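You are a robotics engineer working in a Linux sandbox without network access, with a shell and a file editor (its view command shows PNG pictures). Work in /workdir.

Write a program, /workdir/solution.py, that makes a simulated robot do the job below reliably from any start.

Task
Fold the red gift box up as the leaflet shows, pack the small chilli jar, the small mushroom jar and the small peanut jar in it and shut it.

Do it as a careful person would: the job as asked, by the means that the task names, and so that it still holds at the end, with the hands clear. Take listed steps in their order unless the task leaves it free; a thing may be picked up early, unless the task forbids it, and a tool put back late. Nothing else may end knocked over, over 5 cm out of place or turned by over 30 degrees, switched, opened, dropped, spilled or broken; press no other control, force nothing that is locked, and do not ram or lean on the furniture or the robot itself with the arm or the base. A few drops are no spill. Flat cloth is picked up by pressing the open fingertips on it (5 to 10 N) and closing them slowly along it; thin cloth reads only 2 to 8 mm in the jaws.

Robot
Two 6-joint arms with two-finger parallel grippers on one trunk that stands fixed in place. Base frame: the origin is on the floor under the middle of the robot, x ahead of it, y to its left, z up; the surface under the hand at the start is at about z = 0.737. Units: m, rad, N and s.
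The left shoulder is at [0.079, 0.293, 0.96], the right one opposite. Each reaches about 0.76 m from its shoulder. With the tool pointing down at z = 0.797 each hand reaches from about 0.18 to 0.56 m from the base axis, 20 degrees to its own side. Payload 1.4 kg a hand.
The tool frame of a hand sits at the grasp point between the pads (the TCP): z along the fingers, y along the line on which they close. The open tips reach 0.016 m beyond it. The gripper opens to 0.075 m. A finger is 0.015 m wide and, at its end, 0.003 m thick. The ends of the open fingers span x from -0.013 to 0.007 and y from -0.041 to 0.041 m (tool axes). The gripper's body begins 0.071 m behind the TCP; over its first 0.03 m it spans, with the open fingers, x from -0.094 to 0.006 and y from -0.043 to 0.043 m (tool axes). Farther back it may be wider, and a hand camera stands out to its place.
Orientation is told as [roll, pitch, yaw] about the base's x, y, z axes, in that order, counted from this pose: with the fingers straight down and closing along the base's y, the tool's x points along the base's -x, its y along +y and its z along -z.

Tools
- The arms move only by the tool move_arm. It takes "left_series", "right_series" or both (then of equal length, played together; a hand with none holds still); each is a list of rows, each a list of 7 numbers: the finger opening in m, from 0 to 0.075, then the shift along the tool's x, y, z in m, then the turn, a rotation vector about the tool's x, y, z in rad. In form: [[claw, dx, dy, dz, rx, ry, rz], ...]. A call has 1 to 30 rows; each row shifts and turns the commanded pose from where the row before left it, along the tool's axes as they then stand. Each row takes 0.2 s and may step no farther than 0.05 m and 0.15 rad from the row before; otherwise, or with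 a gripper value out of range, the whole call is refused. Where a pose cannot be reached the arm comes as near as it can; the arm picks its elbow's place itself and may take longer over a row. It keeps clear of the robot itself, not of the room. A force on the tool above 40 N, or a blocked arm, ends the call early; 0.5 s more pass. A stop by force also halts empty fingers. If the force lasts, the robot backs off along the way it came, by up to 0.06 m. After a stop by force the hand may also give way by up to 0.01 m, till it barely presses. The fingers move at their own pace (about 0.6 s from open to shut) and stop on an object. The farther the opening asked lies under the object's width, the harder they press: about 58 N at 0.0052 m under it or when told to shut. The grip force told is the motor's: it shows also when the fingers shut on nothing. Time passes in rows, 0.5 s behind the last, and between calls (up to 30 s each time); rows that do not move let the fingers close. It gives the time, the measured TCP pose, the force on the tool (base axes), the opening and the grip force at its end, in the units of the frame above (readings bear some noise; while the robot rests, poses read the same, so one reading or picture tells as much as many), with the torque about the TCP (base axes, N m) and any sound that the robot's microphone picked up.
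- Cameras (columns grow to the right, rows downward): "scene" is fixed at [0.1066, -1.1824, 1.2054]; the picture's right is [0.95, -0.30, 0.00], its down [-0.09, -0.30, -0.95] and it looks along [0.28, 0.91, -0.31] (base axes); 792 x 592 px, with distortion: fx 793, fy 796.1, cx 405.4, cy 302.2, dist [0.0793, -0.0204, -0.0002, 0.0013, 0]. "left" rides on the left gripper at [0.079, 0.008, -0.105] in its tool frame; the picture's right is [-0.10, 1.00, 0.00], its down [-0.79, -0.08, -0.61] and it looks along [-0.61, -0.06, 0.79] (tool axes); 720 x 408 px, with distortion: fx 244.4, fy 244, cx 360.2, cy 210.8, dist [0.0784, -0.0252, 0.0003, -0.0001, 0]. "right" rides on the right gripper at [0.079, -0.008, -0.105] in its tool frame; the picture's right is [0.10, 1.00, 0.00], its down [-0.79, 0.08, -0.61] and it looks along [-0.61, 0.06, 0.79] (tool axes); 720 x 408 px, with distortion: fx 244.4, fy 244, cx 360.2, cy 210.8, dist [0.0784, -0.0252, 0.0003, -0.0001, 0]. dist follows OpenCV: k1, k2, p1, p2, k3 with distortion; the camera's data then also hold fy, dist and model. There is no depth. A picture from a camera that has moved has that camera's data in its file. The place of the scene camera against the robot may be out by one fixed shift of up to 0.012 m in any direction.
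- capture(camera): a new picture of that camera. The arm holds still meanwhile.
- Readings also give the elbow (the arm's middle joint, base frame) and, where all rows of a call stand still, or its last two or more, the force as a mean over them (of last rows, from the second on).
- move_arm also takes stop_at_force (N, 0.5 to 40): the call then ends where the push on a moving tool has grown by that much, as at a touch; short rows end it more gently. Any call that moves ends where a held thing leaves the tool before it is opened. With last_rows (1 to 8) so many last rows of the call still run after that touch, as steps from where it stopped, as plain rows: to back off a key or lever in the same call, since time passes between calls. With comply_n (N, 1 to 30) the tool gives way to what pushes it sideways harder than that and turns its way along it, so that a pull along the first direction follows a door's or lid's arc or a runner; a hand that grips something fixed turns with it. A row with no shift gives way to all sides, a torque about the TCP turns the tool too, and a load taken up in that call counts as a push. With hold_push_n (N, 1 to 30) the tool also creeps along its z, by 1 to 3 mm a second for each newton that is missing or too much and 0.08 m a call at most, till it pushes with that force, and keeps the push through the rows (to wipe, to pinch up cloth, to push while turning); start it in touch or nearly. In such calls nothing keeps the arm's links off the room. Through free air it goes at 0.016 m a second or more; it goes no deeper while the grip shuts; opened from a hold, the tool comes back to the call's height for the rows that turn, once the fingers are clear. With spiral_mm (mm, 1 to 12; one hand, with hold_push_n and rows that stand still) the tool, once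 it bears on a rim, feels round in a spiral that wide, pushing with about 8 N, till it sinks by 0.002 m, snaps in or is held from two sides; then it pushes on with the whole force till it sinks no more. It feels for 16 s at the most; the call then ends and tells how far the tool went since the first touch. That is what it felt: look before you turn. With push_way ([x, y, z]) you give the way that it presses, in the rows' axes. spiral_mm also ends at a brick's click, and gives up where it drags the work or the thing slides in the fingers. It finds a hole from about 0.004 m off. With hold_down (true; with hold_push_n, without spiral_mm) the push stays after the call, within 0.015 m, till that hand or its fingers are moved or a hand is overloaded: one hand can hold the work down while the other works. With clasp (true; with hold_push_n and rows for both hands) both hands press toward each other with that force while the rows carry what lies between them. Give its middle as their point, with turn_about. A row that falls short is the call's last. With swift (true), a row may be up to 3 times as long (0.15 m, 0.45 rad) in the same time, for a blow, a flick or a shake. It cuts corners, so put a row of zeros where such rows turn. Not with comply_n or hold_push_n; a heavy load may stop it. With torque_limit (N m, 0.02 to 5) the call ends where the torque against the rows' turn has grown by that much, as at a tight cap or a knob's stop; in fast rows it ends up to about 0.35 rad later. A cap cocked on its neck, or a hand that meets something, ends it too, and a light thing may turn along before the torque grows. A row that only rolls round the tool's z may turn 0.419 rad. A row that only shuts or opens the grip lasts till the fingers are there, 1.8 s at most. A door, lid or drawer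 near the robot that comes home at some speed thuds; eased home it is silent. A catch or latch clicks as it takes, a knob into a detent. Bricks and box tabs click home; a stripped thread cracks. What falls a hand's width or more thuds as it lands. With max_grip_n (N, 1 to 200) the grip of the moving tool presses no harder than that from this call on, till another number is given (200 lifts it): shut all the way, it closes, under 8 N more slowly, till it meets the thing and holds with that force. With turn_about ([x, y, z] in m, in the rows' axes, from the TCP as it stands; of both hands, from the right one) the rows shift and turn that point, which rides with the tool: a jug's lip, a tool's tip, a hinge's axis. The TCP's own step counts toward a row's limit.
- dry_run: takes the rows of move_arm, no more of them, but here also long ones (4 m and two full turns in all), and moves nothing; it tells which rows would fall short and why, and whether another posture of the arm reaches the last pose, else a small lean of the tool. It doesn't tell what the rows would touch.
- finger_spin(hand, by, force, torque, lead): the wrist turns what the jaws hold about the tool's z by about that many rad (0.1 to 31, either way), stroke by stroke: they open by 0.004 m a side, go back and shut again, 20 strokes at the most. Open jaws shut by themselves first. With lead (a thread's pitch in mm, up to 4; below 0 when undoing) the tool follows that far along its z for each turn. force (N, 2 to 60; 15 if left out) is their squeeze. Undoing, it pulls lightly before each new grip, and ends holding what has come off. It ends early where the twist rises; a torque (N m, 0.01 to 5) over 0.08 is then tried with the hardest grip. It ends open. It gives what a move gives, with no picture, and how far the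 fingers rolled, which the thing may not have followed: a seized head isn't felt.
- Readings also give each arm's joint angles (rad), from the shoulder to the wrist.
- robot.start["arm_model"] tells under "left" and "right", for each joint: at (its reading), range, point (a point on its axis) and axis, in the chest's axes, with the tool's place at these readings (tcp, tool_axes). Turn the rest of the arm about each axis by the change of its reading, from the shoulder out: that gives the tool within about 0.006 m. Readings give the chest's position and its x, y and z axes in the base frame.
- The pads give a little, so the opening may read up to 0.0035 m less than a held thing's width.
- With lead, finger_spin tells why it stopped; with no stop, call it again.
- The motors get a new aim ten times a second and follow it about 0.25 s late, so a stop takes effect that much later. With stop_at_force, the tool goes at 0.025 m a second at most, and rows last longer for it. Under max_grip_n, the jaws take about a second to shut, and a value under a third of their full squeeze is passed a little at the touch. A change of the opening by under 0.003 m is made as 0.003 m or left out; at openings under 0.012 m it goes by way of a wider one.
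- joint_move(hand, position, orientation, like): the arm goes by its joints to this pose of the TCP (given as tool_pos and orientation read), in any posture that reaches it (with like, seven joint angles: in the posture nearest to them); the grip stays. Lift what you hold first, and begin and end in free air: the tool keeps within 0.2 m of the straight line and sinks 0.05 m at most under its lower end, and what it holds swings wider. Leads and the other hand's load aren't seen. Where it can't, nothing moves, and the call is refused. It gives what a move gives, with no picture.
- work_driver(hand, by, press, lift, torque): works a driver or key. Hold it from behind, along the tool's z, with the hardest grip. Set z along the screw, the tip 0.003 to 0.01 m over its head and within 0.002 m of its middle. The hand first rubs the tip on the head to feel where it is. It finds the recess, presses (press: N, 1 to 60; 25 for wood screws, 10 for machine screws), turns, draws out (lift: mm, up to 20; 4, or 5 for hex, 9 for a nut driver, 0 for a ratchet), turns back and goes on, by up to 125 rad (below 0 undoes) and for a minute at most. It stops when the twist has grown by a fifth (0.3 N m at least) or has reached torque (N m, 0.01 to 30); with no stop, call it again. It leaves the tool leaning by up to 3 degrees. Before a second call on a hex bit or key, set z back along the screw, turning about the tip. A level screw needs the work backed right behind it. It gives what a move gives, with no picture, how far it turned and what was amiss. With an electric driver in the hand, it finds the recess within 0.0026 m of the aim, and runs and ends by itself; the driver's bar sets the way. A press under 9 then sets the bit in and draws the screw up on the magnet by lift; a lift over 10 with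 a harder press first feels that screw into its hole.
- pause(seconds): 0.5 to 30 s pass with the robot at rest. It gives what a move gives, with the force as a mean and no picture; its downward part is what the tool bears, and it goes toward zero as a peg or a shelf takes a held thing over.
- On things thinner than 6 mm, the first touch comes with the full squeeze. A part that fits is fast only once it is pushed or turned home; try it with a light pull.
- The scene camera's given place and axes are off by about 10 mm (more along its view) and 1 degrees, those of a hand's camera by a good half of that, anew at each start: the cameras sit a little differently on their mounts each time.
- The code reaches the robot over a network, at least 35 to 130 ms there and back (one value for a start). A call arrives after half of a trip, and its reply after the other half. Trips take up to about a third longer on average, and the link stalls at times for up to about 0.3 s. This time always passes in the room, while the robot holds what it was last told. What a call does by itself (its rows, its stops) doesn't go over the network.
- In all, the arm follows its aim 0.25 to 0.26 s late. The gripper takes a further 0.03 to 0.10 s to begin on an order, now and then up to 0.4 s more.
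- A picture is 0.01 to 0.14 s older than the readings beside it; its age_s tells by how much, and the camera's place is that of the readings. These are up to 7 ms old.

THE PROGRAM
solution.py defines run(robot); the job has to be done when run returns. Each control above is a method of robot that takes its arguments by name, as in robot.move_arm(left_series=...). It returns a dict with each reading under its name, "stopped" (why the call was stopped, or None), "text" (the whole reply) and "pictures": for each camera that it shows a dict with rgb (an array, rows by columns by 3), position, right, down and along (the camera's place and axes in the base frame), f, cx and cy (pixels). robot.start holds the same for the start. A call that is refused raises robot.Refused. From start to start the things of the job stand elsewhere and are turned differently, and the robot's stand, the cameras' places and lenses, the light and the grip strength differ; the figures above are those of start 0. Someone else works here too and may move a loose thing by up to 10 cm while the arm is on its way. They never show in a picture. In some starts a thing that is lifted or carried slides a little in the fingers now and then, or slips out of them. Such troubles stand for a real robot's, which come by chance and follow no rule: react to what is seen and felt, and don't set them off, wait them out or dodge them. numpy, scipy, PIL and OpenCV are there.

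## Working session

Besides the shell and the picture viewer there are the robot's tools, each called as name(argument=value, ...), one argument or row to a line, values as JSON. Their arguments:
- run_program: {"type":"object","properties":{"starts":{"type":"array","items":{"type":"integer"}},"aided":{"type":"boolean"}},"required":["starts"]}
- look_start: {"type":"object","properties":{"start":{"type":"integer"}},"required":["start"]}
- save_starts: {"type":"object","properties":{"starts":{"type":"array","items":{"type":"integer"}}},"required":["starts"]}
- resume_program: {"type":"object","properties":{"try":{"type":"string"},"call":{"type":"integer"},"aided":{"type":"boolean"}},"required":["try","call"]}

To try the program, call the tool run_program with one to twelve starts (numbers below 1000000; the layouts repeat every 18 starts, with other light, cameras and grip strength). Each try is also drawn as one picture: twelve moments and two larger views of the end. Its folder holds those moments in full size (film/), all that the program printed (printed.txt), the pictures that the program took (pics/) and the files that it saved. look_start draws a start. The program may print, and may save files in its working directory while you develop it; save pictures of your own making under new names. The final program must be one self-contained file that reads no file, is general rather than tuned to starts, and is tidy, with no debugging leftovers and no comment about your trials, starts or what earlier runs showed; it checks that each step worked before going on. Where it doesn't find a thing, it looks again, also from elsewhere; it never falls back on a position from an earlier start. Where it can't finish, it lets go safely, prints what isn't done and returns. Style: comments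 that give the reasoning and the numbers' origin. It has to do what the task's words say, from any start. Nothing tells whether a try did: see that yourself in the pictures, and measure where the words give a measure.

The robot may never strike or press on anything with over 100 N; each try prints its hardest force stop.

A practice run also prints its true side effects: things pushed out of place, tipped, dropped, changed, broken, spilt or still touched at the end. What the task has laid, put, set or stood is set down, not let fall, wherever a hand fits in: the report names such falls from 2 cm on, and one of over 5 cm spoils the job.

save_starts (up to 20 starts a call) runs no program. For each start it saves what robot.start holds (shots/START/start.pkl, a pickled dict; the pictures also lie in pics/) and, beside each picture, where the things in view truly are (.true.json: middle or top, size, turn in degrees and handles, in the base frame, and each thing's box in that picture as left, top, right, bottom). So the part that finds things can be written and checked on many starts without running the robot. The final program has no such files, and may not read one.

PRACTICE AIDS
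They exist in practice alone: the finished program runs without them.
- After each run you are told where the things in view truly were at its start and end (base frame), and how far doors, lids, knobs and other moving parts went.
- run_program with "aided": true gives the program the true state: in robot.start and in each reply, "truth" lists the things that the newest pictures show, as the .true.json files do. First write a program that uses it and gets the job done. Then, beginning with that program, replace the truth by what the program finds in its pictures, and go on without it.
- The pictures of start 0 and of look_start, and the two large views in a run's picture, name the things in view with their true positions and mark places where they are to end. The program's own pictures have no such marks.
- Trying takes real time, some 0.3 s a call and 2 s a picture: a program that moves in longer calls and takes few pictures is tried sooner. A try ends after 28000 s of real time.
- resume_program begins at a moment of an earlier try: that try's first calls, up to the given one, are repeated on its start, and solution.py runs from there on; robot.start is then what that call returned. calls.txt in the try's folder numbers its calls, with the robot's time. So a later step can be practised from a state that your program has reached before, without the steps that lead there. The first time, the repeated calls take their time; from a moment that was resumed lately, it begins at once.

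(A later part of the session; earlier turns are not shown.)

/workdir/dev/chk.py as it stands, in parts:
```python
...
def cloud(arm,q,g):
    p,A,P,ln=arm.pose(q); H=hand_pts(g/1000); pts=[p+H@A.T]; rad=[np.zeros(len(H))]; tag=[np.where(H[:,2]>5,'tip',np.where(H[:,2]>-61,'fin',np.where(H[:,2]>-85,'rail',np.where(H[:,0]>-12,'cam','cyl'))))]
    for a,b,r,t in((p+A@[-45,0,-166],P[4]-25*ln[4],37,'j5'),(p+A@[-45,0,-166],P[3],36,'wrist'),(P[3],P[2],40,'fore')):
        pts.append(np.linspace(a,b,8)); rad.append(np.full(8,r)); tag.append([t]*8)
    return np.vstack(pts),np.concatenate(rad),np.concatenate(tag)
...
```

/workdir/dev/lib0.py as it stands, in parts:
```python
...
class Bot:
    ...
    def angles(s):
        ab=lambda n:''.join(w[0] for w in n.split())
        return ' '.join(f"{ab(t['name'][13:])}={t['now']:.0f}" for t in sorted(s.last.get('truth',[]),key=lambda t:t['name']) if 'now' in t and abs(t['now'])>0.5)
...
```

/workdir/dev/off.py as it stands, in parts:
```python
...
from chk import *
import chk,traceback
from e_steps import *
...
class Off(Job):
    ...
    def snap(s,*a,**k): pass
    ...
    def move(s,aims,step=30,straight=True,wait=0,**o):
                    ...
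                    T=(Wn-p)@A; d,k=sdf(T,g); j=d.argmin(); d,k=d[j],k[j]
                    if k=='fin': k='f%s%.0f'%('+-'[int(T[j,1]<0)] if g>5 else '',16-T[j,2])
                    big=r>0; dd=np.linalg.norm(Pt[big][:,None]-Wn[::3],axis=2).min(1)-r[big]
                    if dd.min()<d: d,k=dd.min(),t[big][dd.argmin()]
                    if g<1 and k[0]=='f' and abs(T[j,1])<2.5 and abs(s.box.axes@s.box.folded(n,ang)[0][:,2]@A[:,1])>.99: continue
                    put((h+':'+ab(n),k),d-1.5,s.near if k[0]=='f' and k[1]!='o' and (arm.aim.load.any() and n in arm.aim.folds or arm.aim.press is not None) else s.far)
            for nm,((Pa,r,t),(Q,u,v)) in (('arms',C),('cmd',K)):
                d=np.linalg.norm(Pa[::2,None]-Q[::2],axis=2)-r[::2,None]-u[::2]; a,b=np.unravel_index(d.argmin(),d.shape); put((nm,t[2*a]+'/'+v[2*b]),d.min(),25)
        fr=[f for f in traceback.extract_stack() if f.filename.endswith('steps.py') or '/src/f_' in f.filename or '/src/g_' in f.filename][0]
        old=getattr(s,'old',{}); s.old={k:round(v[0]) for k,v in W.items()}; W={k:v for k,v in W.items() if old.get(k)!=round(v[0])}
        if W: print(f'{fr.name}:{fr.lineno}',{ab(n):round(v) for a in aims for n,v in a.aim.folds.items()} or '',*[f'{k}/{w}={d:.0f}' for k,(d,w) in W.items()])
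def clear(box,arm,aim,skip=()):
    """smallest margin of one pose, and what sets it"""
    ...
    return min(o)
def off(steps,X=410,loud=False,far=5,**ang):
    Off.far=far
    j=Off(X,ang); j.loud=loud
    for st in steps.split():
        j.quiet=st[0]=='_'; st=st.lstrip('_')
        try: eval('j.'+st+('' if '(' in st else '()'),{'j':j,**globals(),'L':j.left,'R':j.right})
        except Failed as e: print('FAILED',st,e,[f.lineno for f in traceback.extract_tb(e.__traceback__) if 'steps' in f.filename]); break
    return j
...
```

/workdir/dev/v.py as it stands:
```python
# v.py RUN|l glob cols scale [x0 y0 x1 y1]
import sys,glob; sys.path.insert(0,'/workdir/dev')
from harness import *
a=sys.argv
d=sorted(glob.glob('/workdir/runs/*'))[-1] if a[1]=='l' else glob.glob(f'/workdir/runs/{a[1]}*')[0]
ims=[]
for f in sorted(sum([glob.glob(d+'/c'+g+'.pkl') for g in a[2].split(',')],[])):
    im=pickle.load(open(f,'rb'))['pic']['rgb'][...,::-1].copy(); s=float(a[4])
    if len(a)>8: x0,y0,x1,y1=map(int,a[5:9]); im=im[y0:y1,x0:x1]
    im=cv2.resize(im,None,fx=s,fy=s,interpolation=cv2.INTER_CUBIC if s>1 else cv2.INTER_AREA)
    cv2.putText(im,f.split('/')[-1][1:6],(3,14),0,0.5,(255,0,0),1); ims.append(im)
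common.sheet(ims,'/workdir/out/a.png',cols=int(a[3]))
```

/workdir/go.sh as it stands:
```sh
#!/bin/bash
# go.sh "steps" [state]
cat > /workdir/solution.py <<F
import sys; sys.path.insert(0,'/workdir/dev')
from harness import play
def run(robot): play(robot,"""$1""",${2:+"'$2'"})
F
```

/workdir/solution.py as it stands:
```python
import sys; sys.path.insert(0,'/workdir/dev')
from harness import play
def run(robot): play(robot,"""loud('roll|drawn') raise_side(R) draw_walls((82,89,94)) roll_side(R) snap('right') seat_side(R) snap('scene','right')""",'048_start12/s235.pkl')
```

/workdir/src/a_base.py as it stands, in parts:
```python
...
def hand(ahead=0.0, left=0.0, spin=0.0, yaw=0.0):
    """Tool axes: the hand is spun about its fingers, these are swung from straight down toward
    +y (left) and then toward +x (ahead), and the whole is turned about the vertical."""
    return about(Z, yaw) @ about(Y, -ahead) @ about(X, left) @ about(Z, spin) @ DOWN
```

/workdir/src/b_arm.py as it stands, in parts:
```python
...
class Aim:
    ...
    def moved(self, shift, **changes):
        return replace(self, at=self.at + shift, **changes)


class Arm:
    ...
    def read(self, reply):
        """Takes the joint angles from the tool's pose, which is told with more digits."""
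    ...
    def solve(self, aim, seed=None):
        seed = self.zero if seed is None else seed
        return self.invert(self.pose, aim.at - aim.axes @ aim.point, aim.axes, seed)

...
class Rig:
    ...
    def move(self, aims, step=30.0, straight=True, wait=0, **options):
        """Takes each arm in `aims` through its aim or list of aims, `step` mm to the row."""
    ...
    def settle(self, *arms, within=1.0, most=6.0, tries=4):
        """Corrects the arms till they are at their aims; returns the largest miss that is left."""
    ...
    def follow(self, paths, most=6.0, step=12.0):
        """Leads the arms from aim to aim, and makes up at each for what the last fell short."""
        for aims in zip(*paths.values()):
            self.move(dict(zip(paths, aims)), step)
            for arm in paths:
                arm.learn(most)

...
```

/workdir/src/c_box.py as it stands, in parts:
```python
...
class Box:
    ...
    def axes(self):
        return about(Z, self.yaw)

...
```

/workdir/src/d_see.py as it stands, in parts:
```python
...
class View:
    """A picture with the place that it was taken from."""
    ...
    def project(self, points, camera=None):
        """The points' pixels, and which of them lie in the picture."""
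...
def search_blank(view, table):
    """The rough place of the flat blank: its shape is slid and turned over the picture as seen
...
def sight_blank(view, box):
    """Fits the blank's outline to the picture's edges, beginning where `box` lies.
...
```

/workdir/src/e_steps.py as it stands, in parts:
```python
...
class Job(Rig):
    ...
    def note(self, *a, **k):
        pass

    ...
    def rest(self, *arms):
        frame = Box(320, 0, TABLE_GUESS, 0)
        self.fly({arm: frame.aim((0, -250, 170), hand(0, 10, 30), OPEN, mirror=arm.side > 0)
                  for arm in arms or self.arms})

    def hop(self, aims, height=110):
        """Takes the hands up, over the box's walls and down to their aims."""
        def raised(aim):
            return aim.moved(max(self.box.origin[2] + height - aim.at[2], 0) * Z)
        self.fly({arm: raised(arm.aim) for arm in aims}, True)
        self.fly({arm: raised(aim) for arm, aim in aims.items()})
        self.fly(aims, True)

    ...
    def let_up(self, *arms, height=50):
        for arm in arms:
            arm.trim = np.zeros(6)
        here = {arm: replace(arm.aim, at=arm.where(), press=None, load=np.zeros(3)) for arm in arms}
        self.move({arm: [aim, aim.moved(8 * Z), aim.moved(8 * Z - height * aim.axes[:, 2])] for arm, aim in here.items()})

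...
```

resume_program(
  try="048_start12",
  call=235,
  aided=true,
)

```text
start 12: the program ran to its end; ended at 377 s after 28 calls; force stops 0; side effects: giftbox left front ear is still touched; giftbox left back ear is still touched; picture: runs/052_start12/film.png
truly, at the start (base frame, m): red gift box middle [0.41, 0.004, 0.737], turned -94.0 degrees; small chilli jar middle [0.498, 0.3, 0.755], turned -107.0 degrees; red gift box inside top [0.413, 0.003, 0.738], turned -94.0 degrees; small mushroom jar middle [0.661, 0.23, 0.755], turned -100.0 degrees; small peanut jar middle [0.446, -0.357, 0.755], turned 10.0 degrees; red gift box right front ear middle [0.309, -0.118, 0.737], turned to -0.0 degrees (shut 90.0, open 0.0); red gift box left front ear middle [0.325, 0.137, 0.737], turned to -0.0 degrees (shut 90.0, open 0.0); red gift box front wall middle [0.316, 0.01, 0.737], turned to 0.0 degrees (shut 90.0, open 0.0); red gift box right outer wall middle [0.401, -0.132, 0.737], turned to 0.0 degrees (shut 90.0, open 0.0); red gift box left outer wall middle [0.418, 0.139, 0.737], turned to 0.0 degrees (shut 90.0, open 0.0); red gift box left wall top middle [0.421, 0.175, 0.737], turned to 0.0 degrees (shut 90.0, open 0.0); red gift box right wall top middle [0.399, -0.168, 0.737], turned to 0.0 degrees (shut 90.0, open 0.0); red gift box left inner wall middle [0.423, 0.21, 0.737], turned to 0.0 degrees (shut 90.0, open 0.0); red gift box right inner wall middle [0.396, -0.203, 0.737], turned to 0.0 degrees (shut 90.0, open 0.0); red gift box right back ear middle [0.494, -0.129, 0.737], turned to 0.0 degrees (shut 90.0, open 0.0); red gift box left back ear middle [0.51, 0.125, 0.737], turned to 0.0 degrees (shut 90.0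, open 0.0)
truly, at the end (base frame, m): red gift box middle [0.372, 0.004, 0.737], turned -88.0 degrees; red gift box inside top [0.376, 0.004, 0.738], turned -88.0 degrees; small mushroom jar middle [0.661, 0.23, 0.755], turned -100.0 degrees; small peanut jar middle [0.448, -0.36, 0.755], turned -3.0 degrees; red gift box right wall top middle [0.375, -0.096, 0.803], turned to 69.6 degrees (shut 90.0, open 0.0); red gift box right front ear middle [0.339, -0.097, 0.77], turned to 89.6 degrees (shut 90.0, open 0.0); red gift box left back ear middle [0.406, 0.114, 0.77], turned to 71.0 degrees (shut 90.0, open 0.0); red gift box left front ear middle [0.33, 0.112, 0.77], turned to 71.0 degrees (shut 90.0, open 0.0); red gift box right inner wall middle [0.375, -0.092, 0.772], turned to 108.3 degrees (shut 90.0, open 0.0); red gift box right outer wall middle [0.375, -0.099, 0.77], turned to 89.8 degrees (shut 90.0, open 0.0); red gift box left outer wall middle [0.367, 0.14, 0.737], turned to 0.6 degrees (shut 90.0, open 0.0); red gift box right back ear middle [0.411, -0.095, 0.77], turned to 89.6 degrees (shut 90.0, open 0.0); red gift box left lid wing middle [0.438, 0.123, 0.862], turned to 0.0 degrees (shut 90.0, open 0.0); red gift box back wall middle [0.435, 0.006, 0.77], turned to 86.4 degrees (shut 90.0, open 0.0); red gift box front wall middle [0.308, 0.002, 0.769], turned to 85.5 degrees (shut 90.0, open 0.0); red gift box right lid wing middle [0.441, -0.109, 0.863], turned to 11.9 degrees (shut 90.0, open 0.0)
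truly, parts that move: red gift box right front ear turns from 90 (shut) to 0 (open) degrees: -0 at the start, -0 to 91.1 on the way, 89.6 at the end; red gift box left front ear turns from 90 (shut) to 0 (open) degrees: -0 at the start, -0 to 76.5 on the way, 71 at the end; red gift box front wall turns from 90 (shut) to 0 (open) degrees: 0 at the start, 0 to 85.6 on the way, 85.5 at the end; red gift box right outer wall turns from 90 (shut) to 0 (open) degrees: 0 at the start, -0.1 to 90.4 on the way, 89.8 at the end; red gift box left outer wall turns from 90 (shut) to 0 (open) degrees: 0 at the start, 0 to 3.3 on the way, 0.6 at the end; red gift box left wall top turns from 90 (shut) to 0 (open) degrees: 0 at the start, -0.1 to 0 on the way, -0.1 at the end; red gift box right wall top turns from 90 (shut) to 0 (open) degrees: 0 at the start, 0 to 97.4 on the way, 69.6 at the end; red gift box left inner wall turns from 90 (shut) to 0 (open) degrees: 0 at the start, 0 to 0 on the way, 0 at the end
241 == raise_side(R) t=15 fw=70 bw=70 l=-2 lfe=75 lbe=76 low=2 rfe=89 rbe=89 row=88 rwt=24 riw=7 rlw=13
242 drawn Le(2,0,4)F(0,-4,-15) rwt=22 box(0,-1,0,-0,0)
243 drawn Le(2,2,5)F(-0,-4,-15) lbe=74
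244 drawn Le(2,1,6)F(-0,-4,-15)
244 == draw_walls((82,89,94)) t=20 fw=70 bw=70 l=-2 lfe=74 lbe=75 rfe=89 rbe=89 row=89 rwt=22 riw=6 rlw=13
245 roll 55.4 55.4 Re(-1,-7,-1)F(1,4,-6) row=90 rwt=54 riw=14
246 roll 58.0 58.5 Re(-0,-4,-1)F(1,2,-5) fw=85 rwt=89
247 roll 49.7 49.4 Re(1,-0,5)F(1,2,-6) rfe=91 rwt=95 riw=27
248 roll 41.7 40.3 Re(3,1,4)F(0,1,-3) riw=47
249 roll 39.0 37.7 Re(4,1,4)F(0,0,-3) rwt=97 riw=58
250 roll 32.2 30.9 Re(5,2,7)F(-0,-1,-4) rwt=90 riw=73
252 roll 25.4 23.9 Re(6,4,6)F(-0,-1,-4) bw=86 lbe=73 rwt=74 riw=97 box(1,2,0,1,0)
254 roll 19.5 19.5 Re(6,6,2)F(-0,-1,-3) lfe=72 rfe=90 rwt=70 riw=107 box(3,5,0,1,0)
255 roll 16.0 15.9 Re(6,3,2)F(-1,-1,-2) riw=111
256 roll 16.6 15.9 Re(6,4,8)F(0,-1,-5)
256 == roll_side(R) t=49 fw=85 bw=86 l=-2 lfe=71 lbe=71 rfe=90 rbe=90 row=90 rwt=69 riw=111 rlw=12
258 roll open Re(-2,-3,1)F(0,0,0) riw=108
259 roll open Re(-4,-4,-3)F(0,0,-0)
260 roll open Re(-4,-5,-3)F(0,0,-0)
261 == seat_side(R) t=56 fw=86 bw=86 l=-2 lfe=71 lbe=71 rfe=90 rbe=90 row=90 rwt=70 riw=108 rlw=12
```

```bash
cd /workdir && cat > dev/x.py <<'E'
from e_steps import *
import re,pickle
def x1(j):
    arm=j.right; box=j.box
    a=box.aim((0,-99,68),hand(5,0,60))
    j.move({arm:[arm.aim.moved(15*Z),a.moved(20*Z)]}); j.follow({arm:[a.moved(8*Z)]}); j.settle(arm)
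    for f in (3,6,10,15,20,26):
        j.move({arm:replace(a,press=-f*Z)},wait=1); j.note('roll press %d'%f)
    j.let_up(arm,height=30)
E
./go.sh "loud('roll|drawn') sync x1 let_up(L) snap('scene','right')" 052_start12/s261.pkl
```

```text
(no output)
```

resume_program(
  try="052_start12",
  call=261,
  aided=true,
)

```text
start 12: the program ran to its end; ended at 387 s after 9 calls; force stops 0; side effects: giftbox left back ear is still touched; picture: runs/053_start12/film.png
truly, at the start (base frame, m): red gift box middle [0.41, 0.004, 0.737], turned -94.0 degrees; small chilli jar middle [0.498, 0.3, 0.755], turned -107.0 degrees; red gift box inside top [0.413, 0.003, 0.738], turned -94.0 degrees; small mushroom jar middle [0.661, 0.23, 0.755], turned -100.0 degrees; small peanut jar middle [0.446, -0.357, 0.755], turned 10.0 degrees; red gift box right front ear middle [0.309, -0.118, 0.737], turned to -0.0 degrees (shut 90.0, open 0.0); red gift box left front ear middle [0.325, 0.137, 0.737], turned to -0.0 degrees (shut 90.0, open 0.0); red gift box front wall middle [0.316, 0.01, 0.737], turned to 0.0 degrees (shut 90.0, open 0.0); red gift box right outer wall middle [0.401, -0.132, 0.737], turned to 0.0 degrees (shut 90.0, open 0.0); red gift box left outer wall middle [0.418, 0.139, 0.737], turned to 0.0 degrees (shut 90.0, open 0.0); red gift box left wall top middle [0.421, 0.175, 0.737], turned to 0.0 degrees (shut 90.0, open 0.0); red gift box right wall top middle [0.399, -0.168, 0.737], turned to 0.0 degrees (shut 90.0, open 0.0); red gift box left inner wall middle [0.423, 0.21, 0.737], turned to 0.0 degrees (shut 90.0, open 0.0); red gift box right inner wall middle [0.396, -0.203, 0.737], turned to 0.0 degrees (shut 90.0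, open 0.0); red gift box right back ear middle [0.494, -0.129, 0.737], turned to 0.0 degrees (shut 90.0, open 0.0); red gift box left back ear middle [0.51, 0.125, 0.737], turned to 0.0 degrees (shut 90.0, open 0.0)
truly, at the end (base frame, m): red gift box middle [0.372, 0.004, 0.737], turned -88.0 degrees; red gift box inside top [0.376, 0.004, 0.738], turned -88.0 degrees; small mushroom jar middle [0.661, 0.23, 0.755], turned -100.0 degrees; small peanut jar middle [0.448, -0.36, 0.755], turned -3.0 degrees; red gift box right wall top middle [0.375, -0.096, 0.803], turned to 69.6 degrees (shut 90.0, open 0.0); red gift box right inner wall middle [0.375, -0.092, 0.772], turned to 107.9 degrees (shut 90.0, open 0.0); red gift box right outer wall middle [0.376, -0.099, 0.77], turned to 89.8 degrees (shut 90.0, open 0.0); red gift box left back ear middle [0.407, 0.114, 0.771], turned to 71.2 degrees (shut 90.0, open 0.0); red gift box right back ear middle [0.413, -0.095, 0.771], turned to 89.5 degrees (shut 90.0, open 0.0); red gift box left front ear middle [0.33, 0.111, 0.77], turned to 70.9 degrees (shut 90.0, open 0.0); red gift box right front ear middle [0.339, -0.097, 0.77], turned to 89.5 degrees (shut 90.0, open 0.0); red gift box right lid wing middle [0.449, -0.109, 0.862], turned to 11.9 degrees (shut 90.0, open 0.0); red gift box left outer wall middle [0.367, 0.14, 0.737], turned to 0.6 degrees (shut 90.0, open 0.0); red gift box left lid wing middle [0.446, 0.123, 0.862], turned to 0.0 degrees (shut 90.0, open 0.0); red gift box back wall middle [0.437, 0.006, 0.769], turned to 83.1 degrees (shut 90.0, open 0.0); red gift box front wall middle [0.308, 0.002, 0.769], turned to 85.3 degrees (shut 90.0, open 0.0)
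truly, parts that move: red gift box right front ear turns from 90 (shut) to 0 (open) degrees: -0 at the start, -0 to 91.1 on the way, 89.5 at the end; red gift box left front ear turns from 90 (shut) to 0 (open) degrees: -0 at the start, -0 to 76.5 on the way, 70.9 at the end; red gift box front wall turns from 90 (shut) to 0 (open) degrees: 0 at the start, 0 to 85.6 on the way, 85.3 at the end; red gift box right outer wall turns from 90 (shut) to 0 (open) degrees: 0 at the start, -0.1 to 90.4 on the way, 89.8 at the end; red gift box left outer wall turns from 90 (shut) to 0 (open) degrees: 0 at the start, 0 to 3.3 on the way, 0.6 at the end; red gift box left wall top turns from 90 (shut) to 0 (open) degrees: 0 at the start, -0.1 to 0 on the way, -0.1 at the end; red gift box right wall top turns from 90 (shut) to 0 (open) degrees: 0 at the start, 0 to 97.4 on the way, 69.6 at the end; red gift box left inner wall turns from 90 (shut) to 0 (open) degrees: 0 at the start, 0 to 0 on the way, 0 at the end
268 roll press 3 Le(4,0,6)F(-1,-3,-14) Re(12,11,7)F(-2,-3,-10) box(0,-0,0,0,0)
^^^^^^^^^^^^^^^^^^^^^^^^^^^^^^^^^^^^^^^^^^^^^^^^^^^^^^^^^^^^^^^^^^^^^^^^
  File "<string>", line 1, in <module>
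  File "/workdir/dev/x.py", line 8, in x1
    j.move({arm:replace(a,press=-f*Z)},wait=1); j.note('roll press %d'%f)
    ~~~~~~^^^^^^^^^^^^^^^^^^^^^^^^^^^^^^^^^^^^
  File "/workdir/src/b_arm.py", line 225, in move
    while not self.play(rows_along(paths, wait), options):
              ~~~~~~~~~^^^^^^^^^^^^^^^^^^^^^^^^^^^^^^^^^^
  File "/workdir/src/b_arm.py", line 248, in play
    raise Failed('a move ended early: ' + why)
a_base.Failed: a move ended early: stopped in row 2 (right hand): the arm was blocked (forearm on something outside); the commanded pose is now the measured one

269 fail Le(7,-5,15)F(-0,-4,-17) Re(0,0,0)F(0,0,0) fw=86 bw=83 l=-2 lfe=71 lbe=71 rfe=90 rbe=90 row=90 rwt=70 riw=108 rlw=12
```

```bash
cd /workdir
cat > dev/t.py <<'E'
from off import *
import itertools
b=Box(372,0,740,0); b.angles.update({'back wall':86,'front wall':86,'right front ear':90,'right back ear':90,'right lid wing':13,'right outer wall':90,'right wall top':70,'right inner wall':108})
for spin in (-70,-45,0,45,90):
  print(spin,*['%d:%.0f%s'%(ah,*clear(b,R,b.aim((-15,-99,69),hand(ah,0,spin)),('row','rwt','riw','rfe','rbe'))) for ah in (5,10,15,20,25,30)])
E
python3 dev/t.py
```

```text
-70 5:12f 10:23rlw 15:31rlw 20:34J6 25:33J6 30:32fw
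-45 5:-10rlw 10:-4rlw 15:5rlw 20:16rlw 25:27rlw 30:32fw
0 5:-20f 10:-4f 15:5rlw 20:12rlw 25:25l 30:34pl
45 5:-9f 10:4l 15:13l 20:23l 25:32l 30:32fw
90 5:23f 10:41f 15:40fw 20:38fw 25:36fw 30:33fw
```

```bash
cd /workdir && cat >> src/e_steps.py <<'E'

    def press_side(self, arm):
        aim = self.box.aim((-10, -99, 68), hand(12, 0, 90), mirror=arm.side > 0)
        self.move({arm: [arm.aim.moved(vec(-10, 0, 15)), aim.moved(20 * Z)]})
        self.follow({arm: [aim.moved(8 * Z)]})
        self.settle(arm)
        for force in (3, 6, 10, 15, 20, 26):
            self.move({arm: replace(aim, press=-force * Z)}, wait=1)
            self.note('roll press %d' % force)
        self.let_up(arm, height=30)
E
python3 dev/off.py "_draw_walls() set(riw=10,rwt=10) _raise_side(R) set(fw=86,bw=86,rfe=90,rbe=90) _draw_walls((89,)) _roll_side(R) _seat_side(R) set(row=90,rwt=70,riw=108) press_side(R) let_up(L)" X=371 bw=70 fw=70 fe=73 be=73 rlw=13 far=8
./go.sh "loud('roll|drawn') sync press_side(R) let_up(L) snap('scene','right')" 052_start12/s261.pkl
```

```text
press_side:288  L:lfe/f+32=-5 L:lbe/f-32=-5
press_side:289  R:row/f-9=8 R:rwt/f-7=5 R:riw/f-7=5
press_side:292  R:rwt/f1=-3 R:riw/f1=-3
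press_side:294  R:row/f-1=-0
```

resume_program(
  try="052_start12",
  call=261,
  aided=true,
)

```text
start 12: the program ran to its end; ended at 394 s after 15 calls; force stops 0; side effects: none; picture: runs/054_start12/film.png
truly, at the start (base frame, m): red gift box middle [0.41, 0.004, 0.737], turned -94.0 degrees; small chilli jar middle [0.498, 0.3, 0.755], turned -107.0 degrees; red gift box inside top [0.413, 0.003, 0.738], turned -94.0 degrees; small mushroom jar middle [0.661, 0.23, 0.755], turned -100.0 degrees; small peanut jar middle [0.446, -0.357, 0.755], turned 10.0 degrees; red gift box right front ear middle [0.309, -0.118, 0.737], turned to -0.0 degrees (shut 90.0, open 0.0); red gift box left front ear middle [0.325, 0.137, 0.737], turned to -0.0 degrees (shut 90.0, open 0.0); red gift box front wall middle [0.316, 0.01, 0.737], turned to 0.0 degrees (shut 90.0, open 0.0); red gift box right outer wall middle [0.401, -0.132, 0.737], turned to 0.0 degrees (shut 90.0, open 0.0); red gift box left outer wall middle [0.418, 0.139, 0.737], turned to 0.0 degrees (shut 90.0, open 0.0); red gift box left wall top middle [0.421, 0.175, 0.737], turned to 0.0 degrees (shut 90.0, open 0.0); red gift box right wall top middle [0.399, -0.168, 0.737], turned to 0.0 degrees (shut 90.0, open 0.0); red gift box left inner wall middle [0.423, 0.21, 0.737], turned to 0.0 degrees (shut 90.0, open 0.0); red gift box right inner wall middle [0.396, -0.203, 0.737], turned to 0.0 degrees (shut 90.0, open 0.0); red gift box right back ear middle [0.494, -0.129, 0.737], turned to 0.0 degrees (shut 90.0, open 0.0); red gift box left back ear middle [0.51, 0.125, 0.737], turned to 0.0 degrees (shut 90.0, open 0.0)
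truly, at the end (base frame, m): red gift box middle [0.371, 0.004, 0.737], turned -88.0 degrees; red gift box inside top [0.375, 0.004, 0.738], turned -88.0 degrees; small mushroom jar middle [0.661, 0.23, 0.755], turned -100.0 degrees; small peanut jar middle [0.448, -0.36, 0.755], turned -3.0 degrees; red gift box right wall top middle [0.375, -0.096, 0.803], turned to 69.8 degrees (shut 90.0, open 0.0); red gift box left lid wing middle [0.437, 0.122, 0.862], turned to 0.0 degrees (shut 90.0, open 0.0); red gift box left front ear middle [0.329, 0.112, 0.77], turned to 69.8 degrees (shut 90.0, open 0.0); red gift box left back ear middle [0.405, 0.114, 0.77], turned to 70.2 degrees (shut 90.0, open 0.0); red gift box right front ear middle [0.339, -0.098, 0.77], turned to 89.5 degrees (shut 90.0, open 0.0); red gift box right inner wall middle [0.375, -0.092, 0.772], turned to 107.6 degrees (shut 90.0, open 0.0); red gift box right outer wall middle [0.375, -0.1, 0.77], turned to 89.8 degrees (shut 90.0, open 0.0); red gift box right lid wing middle [0.441, -0.109, 0.863], turned to 11.9 degrees (shut 90.0, open 0.0); red gift box right back ear middle [0.411, -0.095, 0.77], turned to 89.6 degrees (shut 90.0, open 0.0); red gift box left outer wall middle [0.366, 0.14, 0.737], turned to 0.6 degrees (shut 90.0, open 0.0); red gift box front wall middle [0.307, 0.001, 0.769], turned to 85.2 degrees (shut 90.0, open 0.0); red gift box lid middle [0.442, 0.006, 0.862], turned to -0.5 degrees (shut 90.0, open 0.0)
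truly, parts that move: red gift box right front ear turns from 90 (shut) to 0 (open) degrees: -0 at the start, -0 to 89.6 on the way, 89.5 at the end; red gift box left front ear turns from 90 (shut) to 0 (open) degrees: -0 at the start, -0 to 71 on the way, 69.8 at the end; red gift box front wall turns from 90 (shut) to 0 (open) degrees: 0 at the start, 0 to 85.5 on the way, 85.2 at the end; red gift box right outer wall turns from 90 (shut) to 0 (open) degrees: 0 at the start, 0 to 89.8 on the way, 89.8 at the end; red gift box left outer wall turns from 90 (shut) to 0 (open) degrees: 0 at the start, 0 to 0.6 on the way, 0.6 at the end; red gift box left wall top turns from 90 (shut) to 0 (open) degrees: 0 at the start, 0 to 0 on the way, 0 at the end; red gift box right wall top turns from 90 (shut) to 0 (open) degrees: 0 at the start, 0 to 70.5 on the way, 69.8 at the end; red gift box left inner wall turns from 90 (shut) to 0 (open) degrees: 0 at the start, 0 to 0 on the way, 0 at the end
267 roll press 3 Le(4,0,6)F(-1,-3,-14) Re(-2,1,3)F(1,0,-5) box(0,-0,0,0,0)
268 roll press 6 Re(-1,2,3)F(1,0,-8)
269 roll press 10 Re(-1,3,3)F(1,0,-11)
270 roll press 15 Re(-0,2,3)F(1,0,-16)
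271 roll press 20 Re(0,3,3)F(1,0,-21)
272 roll press 26 Re(-1,2,2)F(1,1,-26)
273 == press_side(R) t=20 fw=86 bw=87 l=-2 lfe=70 lbe=70 rfe=90 rbe=90 row=90 rwt=70 riw=108 rlw=12
274 == let_up(L) t=22 fw=85 bw=87 l=-2 lfe=70 lbe=70 rfe=90 rbe=90 row=90 rwt=70 riw=108 rlw=12
```

```bash
cd /workdir && cat > dev/x.py <<'E'
from e_steps import *
import re,pickle
def x1(j):
    arm=j.right; box=j.box
    j.rest(j.left)
    for at,ax in (((-12,-75,10),hand(10,-5,-75)),((0,-70,8),hand(20,0,0)),((-10,60,10),hand(12,10,90))):
        j.hop({arm:box.aim(at,ax,30)}); j.settle(arm,tries=2); j.snap('right')
    j.let_up(arm,height=90)
E
cat >> dev/off.py <<'E'
E
sed -i "s/try: eval('j.'+st+('' if '(' in st else '()'),{/try: eval('x.'+st+'(j)' if st[0]=='x' else 'j.'+st+('' if '(' in st else '()'),{/; s/^import chk,traceback/import chk,traceback,x/; s/f.filename.endswith('steps.py')/f.filename.endswith(('steps.py','x.py'))/" dev/off.py
python3 dev/off.py "_press_side(R) x1" X=371 bw=86 fw=86 fe=73 be=73 rfe=90 rbe=90 rlw=13 far=8 row=90 rwt=70 riw=108
./go.sh "sync x1" 054_start12/s274.pkl
```

```text
x1:7  R:rwt/f-61=-11 R:riw/f-57=-11 R:rfe/f-56=-11 R:row/f-57=-11 R:rbe/f+37=-5 R:fw/f-65=4
x1:7  R:fw/f-57=7 R:rfe/f-48=-9 R:rbe/f+29=-1 R:row/f-49=-9 R:rwt/f-53=-10 R:riw/f-53=-10
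x1:7  R:f/f+65=6
x1:7  R:f/f-66=7 R:l/f-65=2 R:rlw/f-69=1 R:rwt/f-63=-12 R:riw/f-63=-12 R:rfe/f-54=-6 R:row/f-63=-5 R:rbe/f-41=-2
x1:7  R:l/f-66=3 R:rfe/f-47=-3 R:rbe/f-34=1 R:row/f-55=-3 R:rwt/f-56=-9 R:riw/f-56=-9
x1:7  R:f/f-69=3
x1:7  R:lfe/f+53=-6 R:fw/f+69=3
```

```bash
cd /workdir && cat > dev/x.py <<'E'
from e_steps import *
import re,pickle
def x1(j):
    arm=j.right; box=j.box
    j.rest(j.left)
    for at,ax in (((-15,-125,10),hand(14,0,-75)),):
        j.hop({arm:box.aim(at,ax,30)}); j.settle(arm,tries=2); j.snap('right')
    j.let_up(arm,height=90); j.rest(arm)
    arm=j.left
    for at,ax in (((-15,-110,80),hand(8,-45,-90)),((-15,30,10),hand(12,-10,-90))):
        j.hop({arm:box.aim(at,ax,30)}); j.settle(arm,tries=2); j.snap('left')
E
python3 dev/off.py "_press_side(R) x1" X=371 bw=86 fw=86 fe=73 be=73 rfe=90 rbe=90 rlw=13 far=8 row=90 rwt=70 riw=108
./go.sh "sync x1" 054_start12/s274.pkl
```

```text
x1:7  R:row/f+50=6 R:rwt/f+50=6
x1:11  L:f/rail=-6
x1:11  L:row/f--3=6 L:rwt/f--3=6 L:riw/f-3=8
x1:11  L:fw/f-67=-2
```

```bash
cd /workdir && sed -i 's/for at,ax in (((-15,-110,80),hand(8,-45,-90)),((-15,30,10),hand(12,-10,-90))):/for at,ax in (((-15,-100,85),hand(14,-25,-90)),):/' dev/x.py && python3 dev/off.py "_press_side(R) x1" X=371 bw=86 fw=86 fe=73 be=73 rfe=90 rbe=90 rlw=13 far=8 row=90 rwt=70 riw=108
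```

```text
x1:7  R:row/f+50=6 R:rwt/f+50=6
x1:11  L:f/rail=-5
```

resume_program(
  try="054_start12",
  call=274,
  aided=true,
)

```text
start 12: the program ran to its end; ended at 419 s after 15 calls; force stops 0; side effects: none; picture: runs/055_start12/film.png
truly, at the start (base frame, m): red gift box middle [0.41, 0.004, 0.737], turned -94.0 degrees; small chilli jar middle [0.498, 0.3, 0.755], turned -107.0 degrees; red gift box inside top [0.413, 0.003, 0.738], turned -94.0 degrees; small mushroom jar middle [0.661, 0.23, 0.755], turned -100.0 degrees; small peanut jar middle [0.446, -0.357, 0.755], turned 10.0 degrees; red gift box right front ear middle [0.309, -0.118, 0.737], turned to -0.0 degrees (shut 90.0, open 0.0); red gift box left front ear middle [0.325, 0.137, 0.737], turned to -0.0 degrees (shut 90.0, open 0.0); red gift box front wall middle [0.316, 0.01, 0.737], turned to 0.0 degrees (shut 90.0, open 0.0); red gift box right outer wall middle [0.401, -0.132, 0.737], turned to 0.0 degrees (shut 90.0, open 0.0); red gift box left outer wall middle [0.418, 0.139, 0.737], turned to 0.0 degrees (shut 90.0, open 0.0); red gift box left wall top middle [0.421, 0.175, 0.737], turned to 0.0 degrees (shut 90.0, open 0.0); red gift box right wall top middle [0.399, -0.168, 0.737], turned to 0.0 degrees (shut 90.0, open 0.0); red gift box left inner wall middle [0.423, 0.21, 0.737], turned to 0.0 degrees (shut 90.0, open 0.0); red gift box right inner wall middle [0.396, -0.203, 0.737], turned to 0.0 degrees (shut 90.0, open 0.0); red gift box right back ear middle [0.494, -0.129, 0.737], turned to 0.0 degrees (shut 90.0, open 0.0); red gift box left back ear middle [0.51, 0.125, 0.737], turned to 0.0 degrees (shut 90.0, open 0.0)
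truly, at the end (base frame, m): red gift box middle [0.375, -0.003, 0.737], turned -90.0 degrees; red gift box inside top [0.379, -0.003, 0.738], turned -90.0 degrees; small mushroom jar middle [0.661, 0.23, 0.755], turned -100.0 degrees; small peanut jar middle [0.448, -0.36, 0.755], turned -3.0 degrees; red gift box right wall top middle [0.374, -0.103, 0.803], turned to 69.8 degrees (shut 90.0, open 0.0); red gift box right inner wall middle [0.374, -0.098, 0.772], turned to 107.5 degrees (shut 90.0, open 0.0); red gift box right front ear middle [0.338, -0.102, 0.77], turned to 89.5 degrees (shut 90.0, open 0.0); red gift box right outer wall middle [0.374, -0.106, 0.77], turned to 89.7 degrees (shut 90.0, open 0.0); red gift box right back ear middle [0.412, -0.103, 0.771], turned to 89.5 degrees (shut 90.0, open 0.0); red gift box right lid wing middle [0.447, -0.119, 0.862], turned to 11.9 degrees (shut 90.0, open 0.0); red gift box front wall middle [0.311, -0.002, 0.769], turned to 85.1 degrees (shut 90.0, open 0.0); red gift box lid middle [0.452, -0.003, 0.861], turned to -0.7 degrees (shut 90.0, open 0.0); red gift box back wall middle [0.44, -0.003, 0.769], turned to 83.1 degrees (shut 90.0, open 0.0); red gift box tuck flap middle [0.464, -0.003, 0.949], turned to 0.0 degrees (shut 90.0, open 0.0); red gift box left front ear middle [0.337, 0.107, 0.77], turned to 69.8 degrees (shut 90.0, open 0.0); red gift box left back ear middle [0.415, 0.106, 0.771], turned to 70.2 degrees (shut 90.0, open 0.0)
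truly, parts that move: red gift box right front ear turns from 90 (shut) to 0 (open) degrees: -0 at the start, -0 to 89.6 on the way, 89.5 at the end; red gift box left front ear turns from 90 (shut) to 0 (open) degrees: -0 at the start, -0 to 71 on the way, 69.8 at the end; red gift box front wall turns from 90 (shut) to 0 (open) degrees: 0 at the start, 0 to 85.5 on the way, 85.1 at the end; red gift box right outer wall turns from 90 (shut) to 0 (open) degrees: 0 at the start, 0 to 89.8 on the way, 89.7 at the end; red gift box left outer wall turns from 90 (shut) to 0 (open) degrees: 0 at the start, 0 to 0.6 on the way, 0 at the end; red gift box left wall top turns from 90 (shut) to 0 (open) degrees: 0 at the start, 0 to 0 on the way, 0 at the end; red gift box right wall top turns from 90 (shut) to 0 (open) degrees: 0 at the start, 0 to 70.5 on the way, 69.8 at the end; red gift box left inner wall turns from 90 (shut) to 0 (open) degrees: 0 at the start, 0 to 0.1 on the way, 0.1 at the end
289 == x1 t=21 fw=85 bw=83 lfe=70 lbe=70 low=0 rfe=90 rbe=90 row=90 rwt=70 riw=108 rlw=12 box(4,-6,0,-3,0)
```

```bash
cd /workdir && python3 dev/v.py l '*right*' 1 2.0 60 120 660 408
```

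```text
(no output)
```

View /workdir/out/a.png

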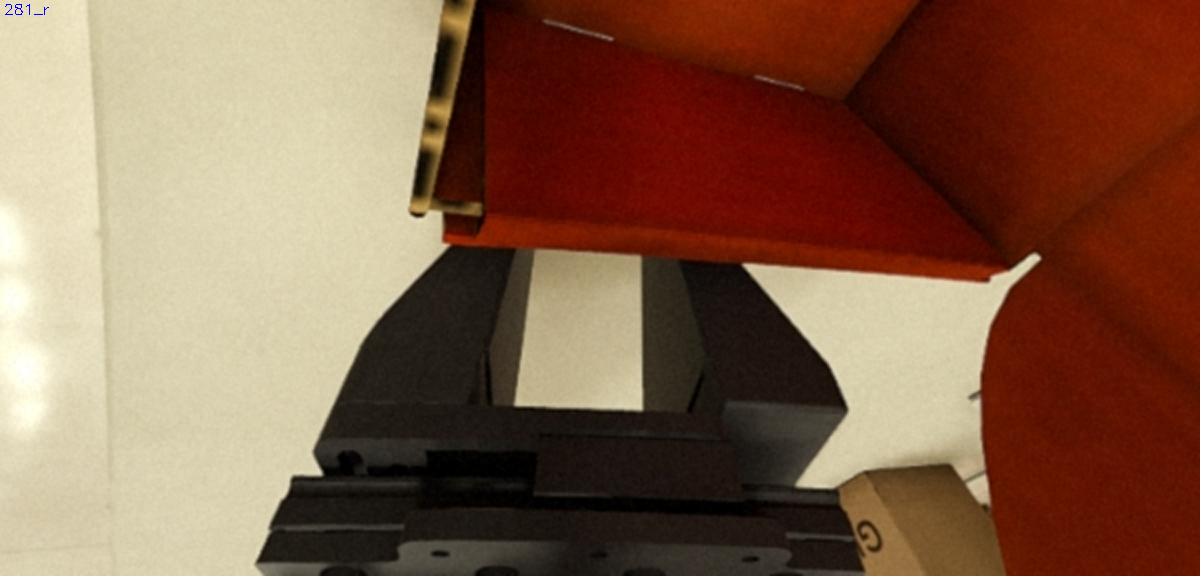

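```bash
cd /workdir && ls runs/022_start12/*.pkl | head -40; cat > dev/t2.py <<'E'
import sys; sys.path.insert(0,'/workdir/dev')
from harness import *
import glob
ims=[]
for f in sorted(glob.glob('/workdir/runs/022_start12/c*right*.pkl'))[-4:]:
    d=pickle.load(open(f,'rb')); v=View(d['pic'],d['arm']); s=sight_blank(v,search_blank(v,740))
    if not s: continue
    xs=np.arange(-66,66,.125); ys=np.arange(-88,-108,-.125)
    G=np.stack(np.broadcast_arrays(xs[None],ys[:,None],3.),-1); px,_=v.project(G,s[:2])
    im=cv2.remap(v.rgb[...,::-1],px[...,0].astype(np.float32),px[...,1].astype(np.float32),cv2.INTER_CUBIC)
    for y in (90,95,100,105): cv2.line(im,(500,(y-88)*8),(530,(y-88)*8),(255,255,255)); cv2.putText(im,str(y),(535,(y-88)*8+4),0,.4,(255,255,255))
    print(f,s[0]); ims.append(im)
cv2.imwrite('/workdir/out/a.png',np.vstack(ims))
E
python3 dev/t2.py
```

```text
runs/022_start12/c002_left_survey.pkl
runs/022_start12/c003_right_survey.pkl
runs/022_start12/c005_left_survey.pkl
runs/022_start12/c006_right_survey.pkl
runs/022_start12/c008_left_survey.pkl
runs/022_start12/c009_right_survey.pkl
runs/022_start12/c023_left_survey.pkl
runs/022_start12/c024_right_survey.pkl
runs/022_start12/c026_left_survey.pkl
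runs/022_start12/c027_right_survey.pkl
runs/022_start12/c029_left_survey.pkl
runs/022_start12/c030_right_survey.pkl
runs/022_start12/c032_left_survey.pkl
runs/022_start12/c033_right_survey.pkl
runs/022_start12/c066_scene_raise_back.pkl
runs/022_start12/c074_scene_raise_back.pkl
runs/022_start12/s10.pkl
runs/022_start12/s21.pkl
runs/022_start12/s34.pkl
runs/022_start12/s52.pkl
runs/022_start12/s76.pkl
/workdir/runs/022_start12/c024_right_survey.pkl [  -0.9 -285.9  138.6]
/workdir/runs/022_start12/c027_right_survey.pkl [ -74.9 -122.9  137.8]
/workdir/runs/022_start12/c030_right_survey.pkl [  98.2 -166.2  161.6]
/workdir/runs/022_start12/c033_right_survey.pkl [  47.8 -237.2  123.3]
```

View /workdir/out/a.png

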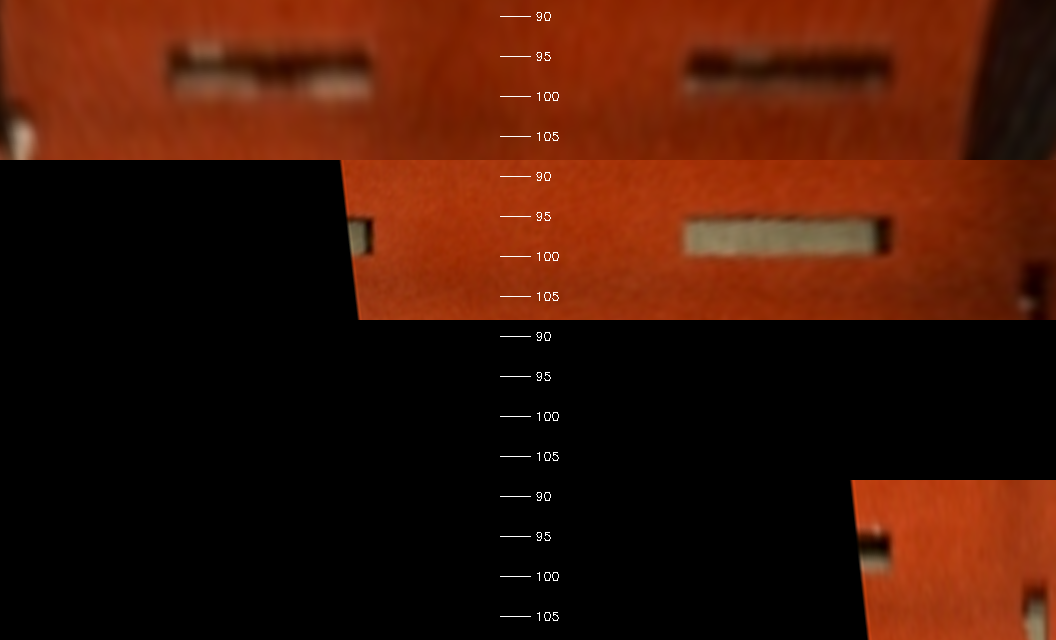

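```bash
cd /workdir
cat > dev/x.py <<'E'
from e_steps import *
import re,pickle
def st(j,t,s='right'):
    T=j.robot.T; a=[T[f'red gift box {s} '+n]['now'] for n in('outer wall','wall top','inner wall')]; c=np.cumsum(a)
    print(t,a,'foot %.1f z %.1f w %.1f'%(-103.3-cos(c)@(64.9,6.9,65.8),1.5+sin(c)@(64.9,6.9,65.8),getattr(j,s).width))
def x1(j):
    arm=j.right; box=j.box
    a=box.aim((-18,-99,14),hand(18),30)
    j.move({arm:[a.moved(-70*a.axes[:,2])]}); j.settle(arm,tries=1)
    j.follow({arm:[a.moved(-30*a.axes[:,2]),a]}); st(j,'in')
    a=replace(a,grip=0)
    for g in (5,10,25,200,20,10,6,3,1.5):
        j.move({arm:a},wait=4,max_grip_n=g); st(j,g)
    j.move({arm:replace(a,grip=30)},wait=2,max_grip_n=200); st(j,'open')
    j.let_up(arm,height=60)
E
./go.sh "sync x1" 052_start12/s261.pkl
```

```text
(no output)
```

resume_program(
  try="052_start12",
  call=261,
  aided=true,
)

```text
start 12: the program ran to its end; ended at 400 s after 15 calls; force stops 0; side effects: giftbox right side is still touched; giftbox right inner is still touched; giftbox left front ear is still touched; giftbox left back ear is still touched; picture: runs/056_start12/film.png
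truly, at the start (base frame, m): red gift box middle [0.41, 0.004, 0.737], turned -94.0 degrees; small chilli jar middle [0.498, 0.3, 0.755], turned -107.0 degrees; red gift box inside top [0.413, 0.003, 0.738], turned -94.0 degrees; small mushroom jar middle [0.661, 0.23, 0.755], turned -100.0 degrees; small peanut jar middle [0.446, -0.357, 0.755], turned 10.0 degrees; red gift box right front ear middle [0.309, -0.118, 0.737], turned to -0.0 degrees (shut 90.0, open 0.0); red gift box left front ear middle [0.325, 0.137, 0.737], turned to -0.0 degrees (shut 90.0, open 0.0); red gift box front wall middle [0.316, 0.01, 0.737], turned to 0.0 degrees (shut 90.0, open 0.0); red gift box right outer wall middle [0.401, -0.132, 0.737], turned to 0.0 degrees (shut 90.0, open 0.0); red gift box left outer wall middle [0.418, 0.139, 0.737], turned to 0.0 degrees (shut 90.0, open 0.0); red gift box left wall top middle [0.421, 0.175, 0.737], turned to 0.0 degrees (shut 90.0, open 0.0); red gift box right wall top middle [0.399, -0.168, 0.737], turned to 0.0 degrees (shut 90.0, open 0.0); red gift box left inner wall middle [0.423, 0.21, 0.737], turned to 0.0 degrees (shut 90.0, open 0.0); red gift box right inner wall middle [0.396, -0.203, 0.737], turned to 0.0 degrees (shut 90.0, open 0.0); red gift box right back ear middle [0.494, -0.129, 0.737], turned to 0.0 degrees (shut 90.0, open 0.0); red gift box left back ear middle [0.51, 0.125, 0.737], turned to 0.0 degrees (shut 90.0, open 0.0)
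truly, at the end (base frame, m): red gift box middle [0.369, -0.006, 0.746], turned -89.0 degrees; small chilli jar middle [0.52, 0.279, 0.755], turned -101.0 degrees; red gift box inside top [0.373, -0.006, 0.747], turned -89.0 degrees; small mushroom jar middle [0.661, 0.23, 0.755], turned -100.0 degrees; small peanut jar middle [0.448, -0.36, 0.755], turned -3.0 degrees; red gift box right wall top middle [0.371, -0.107, 0.821], turned to 57.7 degrees (shut 90.0, open 0.0); red gift box right front ear middle [0.336, -0.104, 0.786], turned to 89.0 degrees (shut 90.0, open 0.0); red gift box right inner wall middle [0.371, -0.08, 0.803], turned to 71.8 degrees (shut 90.0, open 0.0); red gift box right outer wall middle [0.371, -0.11, 0.787], turned to 83.8 degrees (shut 90.0, open 0.0); red gift box left back ear middle [0.404, 0.111, 0.767], turned to 59.8 degrees (shut 90.0, open 0.0); red gift box left front ear middle [0.329, 0.109, 0.768], turned to 60.9 degrees (shut 90.0, open 0.0); red gift box left outer wall middle [0.366, 0.13, 0.737], turned to 4.9 degrees (shut 90.0, open 0.0); red gift box right back ear middle [0.405, -0.103, 0.785], turned to 89.2 degrees (shut 90.0, open 0.0); red gift box left lid wing middle [0.428, 0.122, 0.861], turned to 0.0 degrees (shut 90.0, open 0.0); red gift box left wall top middle [0.365, 0.165, 0.737], turned to 0.0 degrees (shut 90.0, open 0.0); red gift box front wall middle [0.307, -0.005, 0.778], turned to 88.8 degrees (shut 90.0, open 0.0)
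truly, parts that move: red gift box right front ear turns from 90 (shut) to 0 (open) degrees: -0 at the start, -0 to 89.8 on the way, 89 at the end; red gift box left front ear turns from 90 (shut) to 0 (open) degrees: -0 at the start, -0 to 71 on the way, 60.9 at the end; red gift box front wall turns from 90 (shut) to 0 (open) degrees: 0 at the start, 0 to 88.8 on the way, 88.8 at the end; red gift box right outer wall turns from 90 (shut) to 0 (open) degrees: 0 at the start, 0 to 90.2 on the way, 83.8 at the end; red gift box left outer wall turns from 90 (shut) to 0 (open) degrees: 0 at the start, 0 to 4.9 on the way, 4.9 at the end; red gift box left wall top turns from 90 (shut) to 0 (open) degrees: 0 at the start, 0 to 0 on the way, 0 at the end; red gift box right wall top turns from 90 (shut) to 0 (open) degrees: 0 at the start, 0 to 69.8 on the way, 57.7 at the end; red gift box left inner wall turns from 90 (shut) to 0 (open) degrees: 0 at the start, 0 to 0 on the way, 0 at the end
in [89.8, 69.6, 108.2] foot -94.3 z 3.1 w 29.9
5 [90.2, 69.1, 110.9] foot -96.8 z 3.0 w 9.1
10 [90.1, 69.3, 110.7] foot -96.8 z 3.0 w 9.1
25 [90.0, 69.4, 110.7] foot -97.0 z 3.0 w 8.8
200 [90.1, 69.3, 110.8] foot -97.0 z 3.0 w 8.3
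20 [90.1, 69.3, 110.7] foot -96.8 z 3.0 w 8.8
10 [90.1, 69.3, 110.7] foot -96.8 z 3.0 w 9.1
6 [90.0, 69.4, 110.6] foot -96.8 z 3.0 w 9.1
3 [90.0, 69.4, 110.6] foot -96.8 z 3.0 w 9.1
1.5 [90.0, 69.5, 110.6] foot -97.0 z 3.0 w 9.1
open [89.0, 69.8, 96.5] foot -81.3 z 5.2 w 30.4
276 == x1 t=34 fw=89 bw=90 l=-2 lfe=61 lbe=60 low=5 rfe=89 rbe=89 row=84 rwt=58 riw=72 rlw=12 box(-3,-10,0,-1,5)
```

```bash
cd /workdir
cat >> dev/off.py <<'E'
E
python3 - <<'E'
s=open('/workdir/dev/off.py').read()
s=s.replace("def off(steps","""def apart(aL,aR):
    (Pa,r,t),(Q,u,v)=[cloud(a,a.solve(m)[0],m.grip) for a,m in((L,aL),(R,aR))]
    return (np.linalg.norm(Pa[::2,None]-Q[::2],axis=2)-r[::2,None]-u[::2]).min()
def off(steps""")
open('/workdir/dev/off.py','w').write(s)
E
cat > dev/t.py <<'E'
from off import *
import itertools
sk=('row','rwt','riw','rfe','rbe')
for XX in (372,410,440):
  b=Box(XX,0,740,0); b.angles.update({'back wall':86,'front wall':86,'right front ear':90,'right back ear':90,'right lid wing':13,'right outer wall':90,'right wall top':70,'right inner wall':108,'left front ear':70,'left back ear':70})
  for x in (-20,15,40): print(XX,x,*['%d:%.0f%s'%(ah,*clear(b,R,b.aim((x,-100,14),hand(ah),9),sk)) for ah in (20,30,40,45,50,55)])
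b.origin[0]=372
for x,z,ah in ((-30,35,25),(-30,45,30)):
  aR=b.aim((x,-100,z),hand(ah),9); o=[]; print(clear(b,R,aR,sk))
  for xx,ah,le,sp in itertools.product((15,30,45),(0,10,20),(-30,-45,-60),(-90,0,70)):
    a=b.aim((xx,-98,70),hand(ah,le,sp)); c=clear(b,L,a,sk)
    if c[0]>0: o.append((min(c[0],apart(a,aR)-10),c[1],xx,ah,le,sp))
  print(*['%.0f%s(%d,%d,%d,%d)'%v for v in sorted(o)[::-1][:6]])
E
python3 dev/t.py
```

```text
372 -20 20:12rlw 30:6fw 40:-6fw 45:-11fw 50:-12fw 55:-12fw
372 15 20:-11rlw 30:-0rlw 40:18rlw 45:14fw 50:6fw 55:-3fw
372 40 20:-32f 30:-11rlw 40:-5rlw 45:3rlw 50:14fw 55:5Tca
410 -20 20:12rlw 30:6fw 40:-6fw 45:-11fw 50:-12fw 55:-12fw
410 15 20:-11rlw 30:-0rlw 40:18rlw 45:14fw 50:6fw 55:-3fw
410 40 20:-32f 30:-11rlw 40:-5rlw 45:3rlw 50:14fw 55:5Tca
440 -20 20:12rlw 30:6fw 40:-6fw 45:-11fw 50:-12fw 55:-12fw
440 15 20:-11rlw 30:-0rlw 40:18rlw 45:14fw 50:6fw 55:-3fw
440 40 20:-33f 30:-11rlw 40:-5rlw 45:3rlw 50:14fw 55:5Tca
(np.float64(11.944894979899548), 'fw')
-4bw(30,20,-60,-90) -5l(15,10,-60,-90) -6l(30,10,-60,-90) -6bw(15,20,-60,-90) -10l(15,0,-60,-90) -15l(30,10,-45,-90)
(np.float64(13.073789387141044), 'fw')
-4l(15,0,-60,-90) -4l(15,10,-60,-90) -7bw(30,20,-60,-90) -7l(15,0,-45,-90) -8l(30,10,-60,-90) -8bw(15,20,-60,-90)
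```

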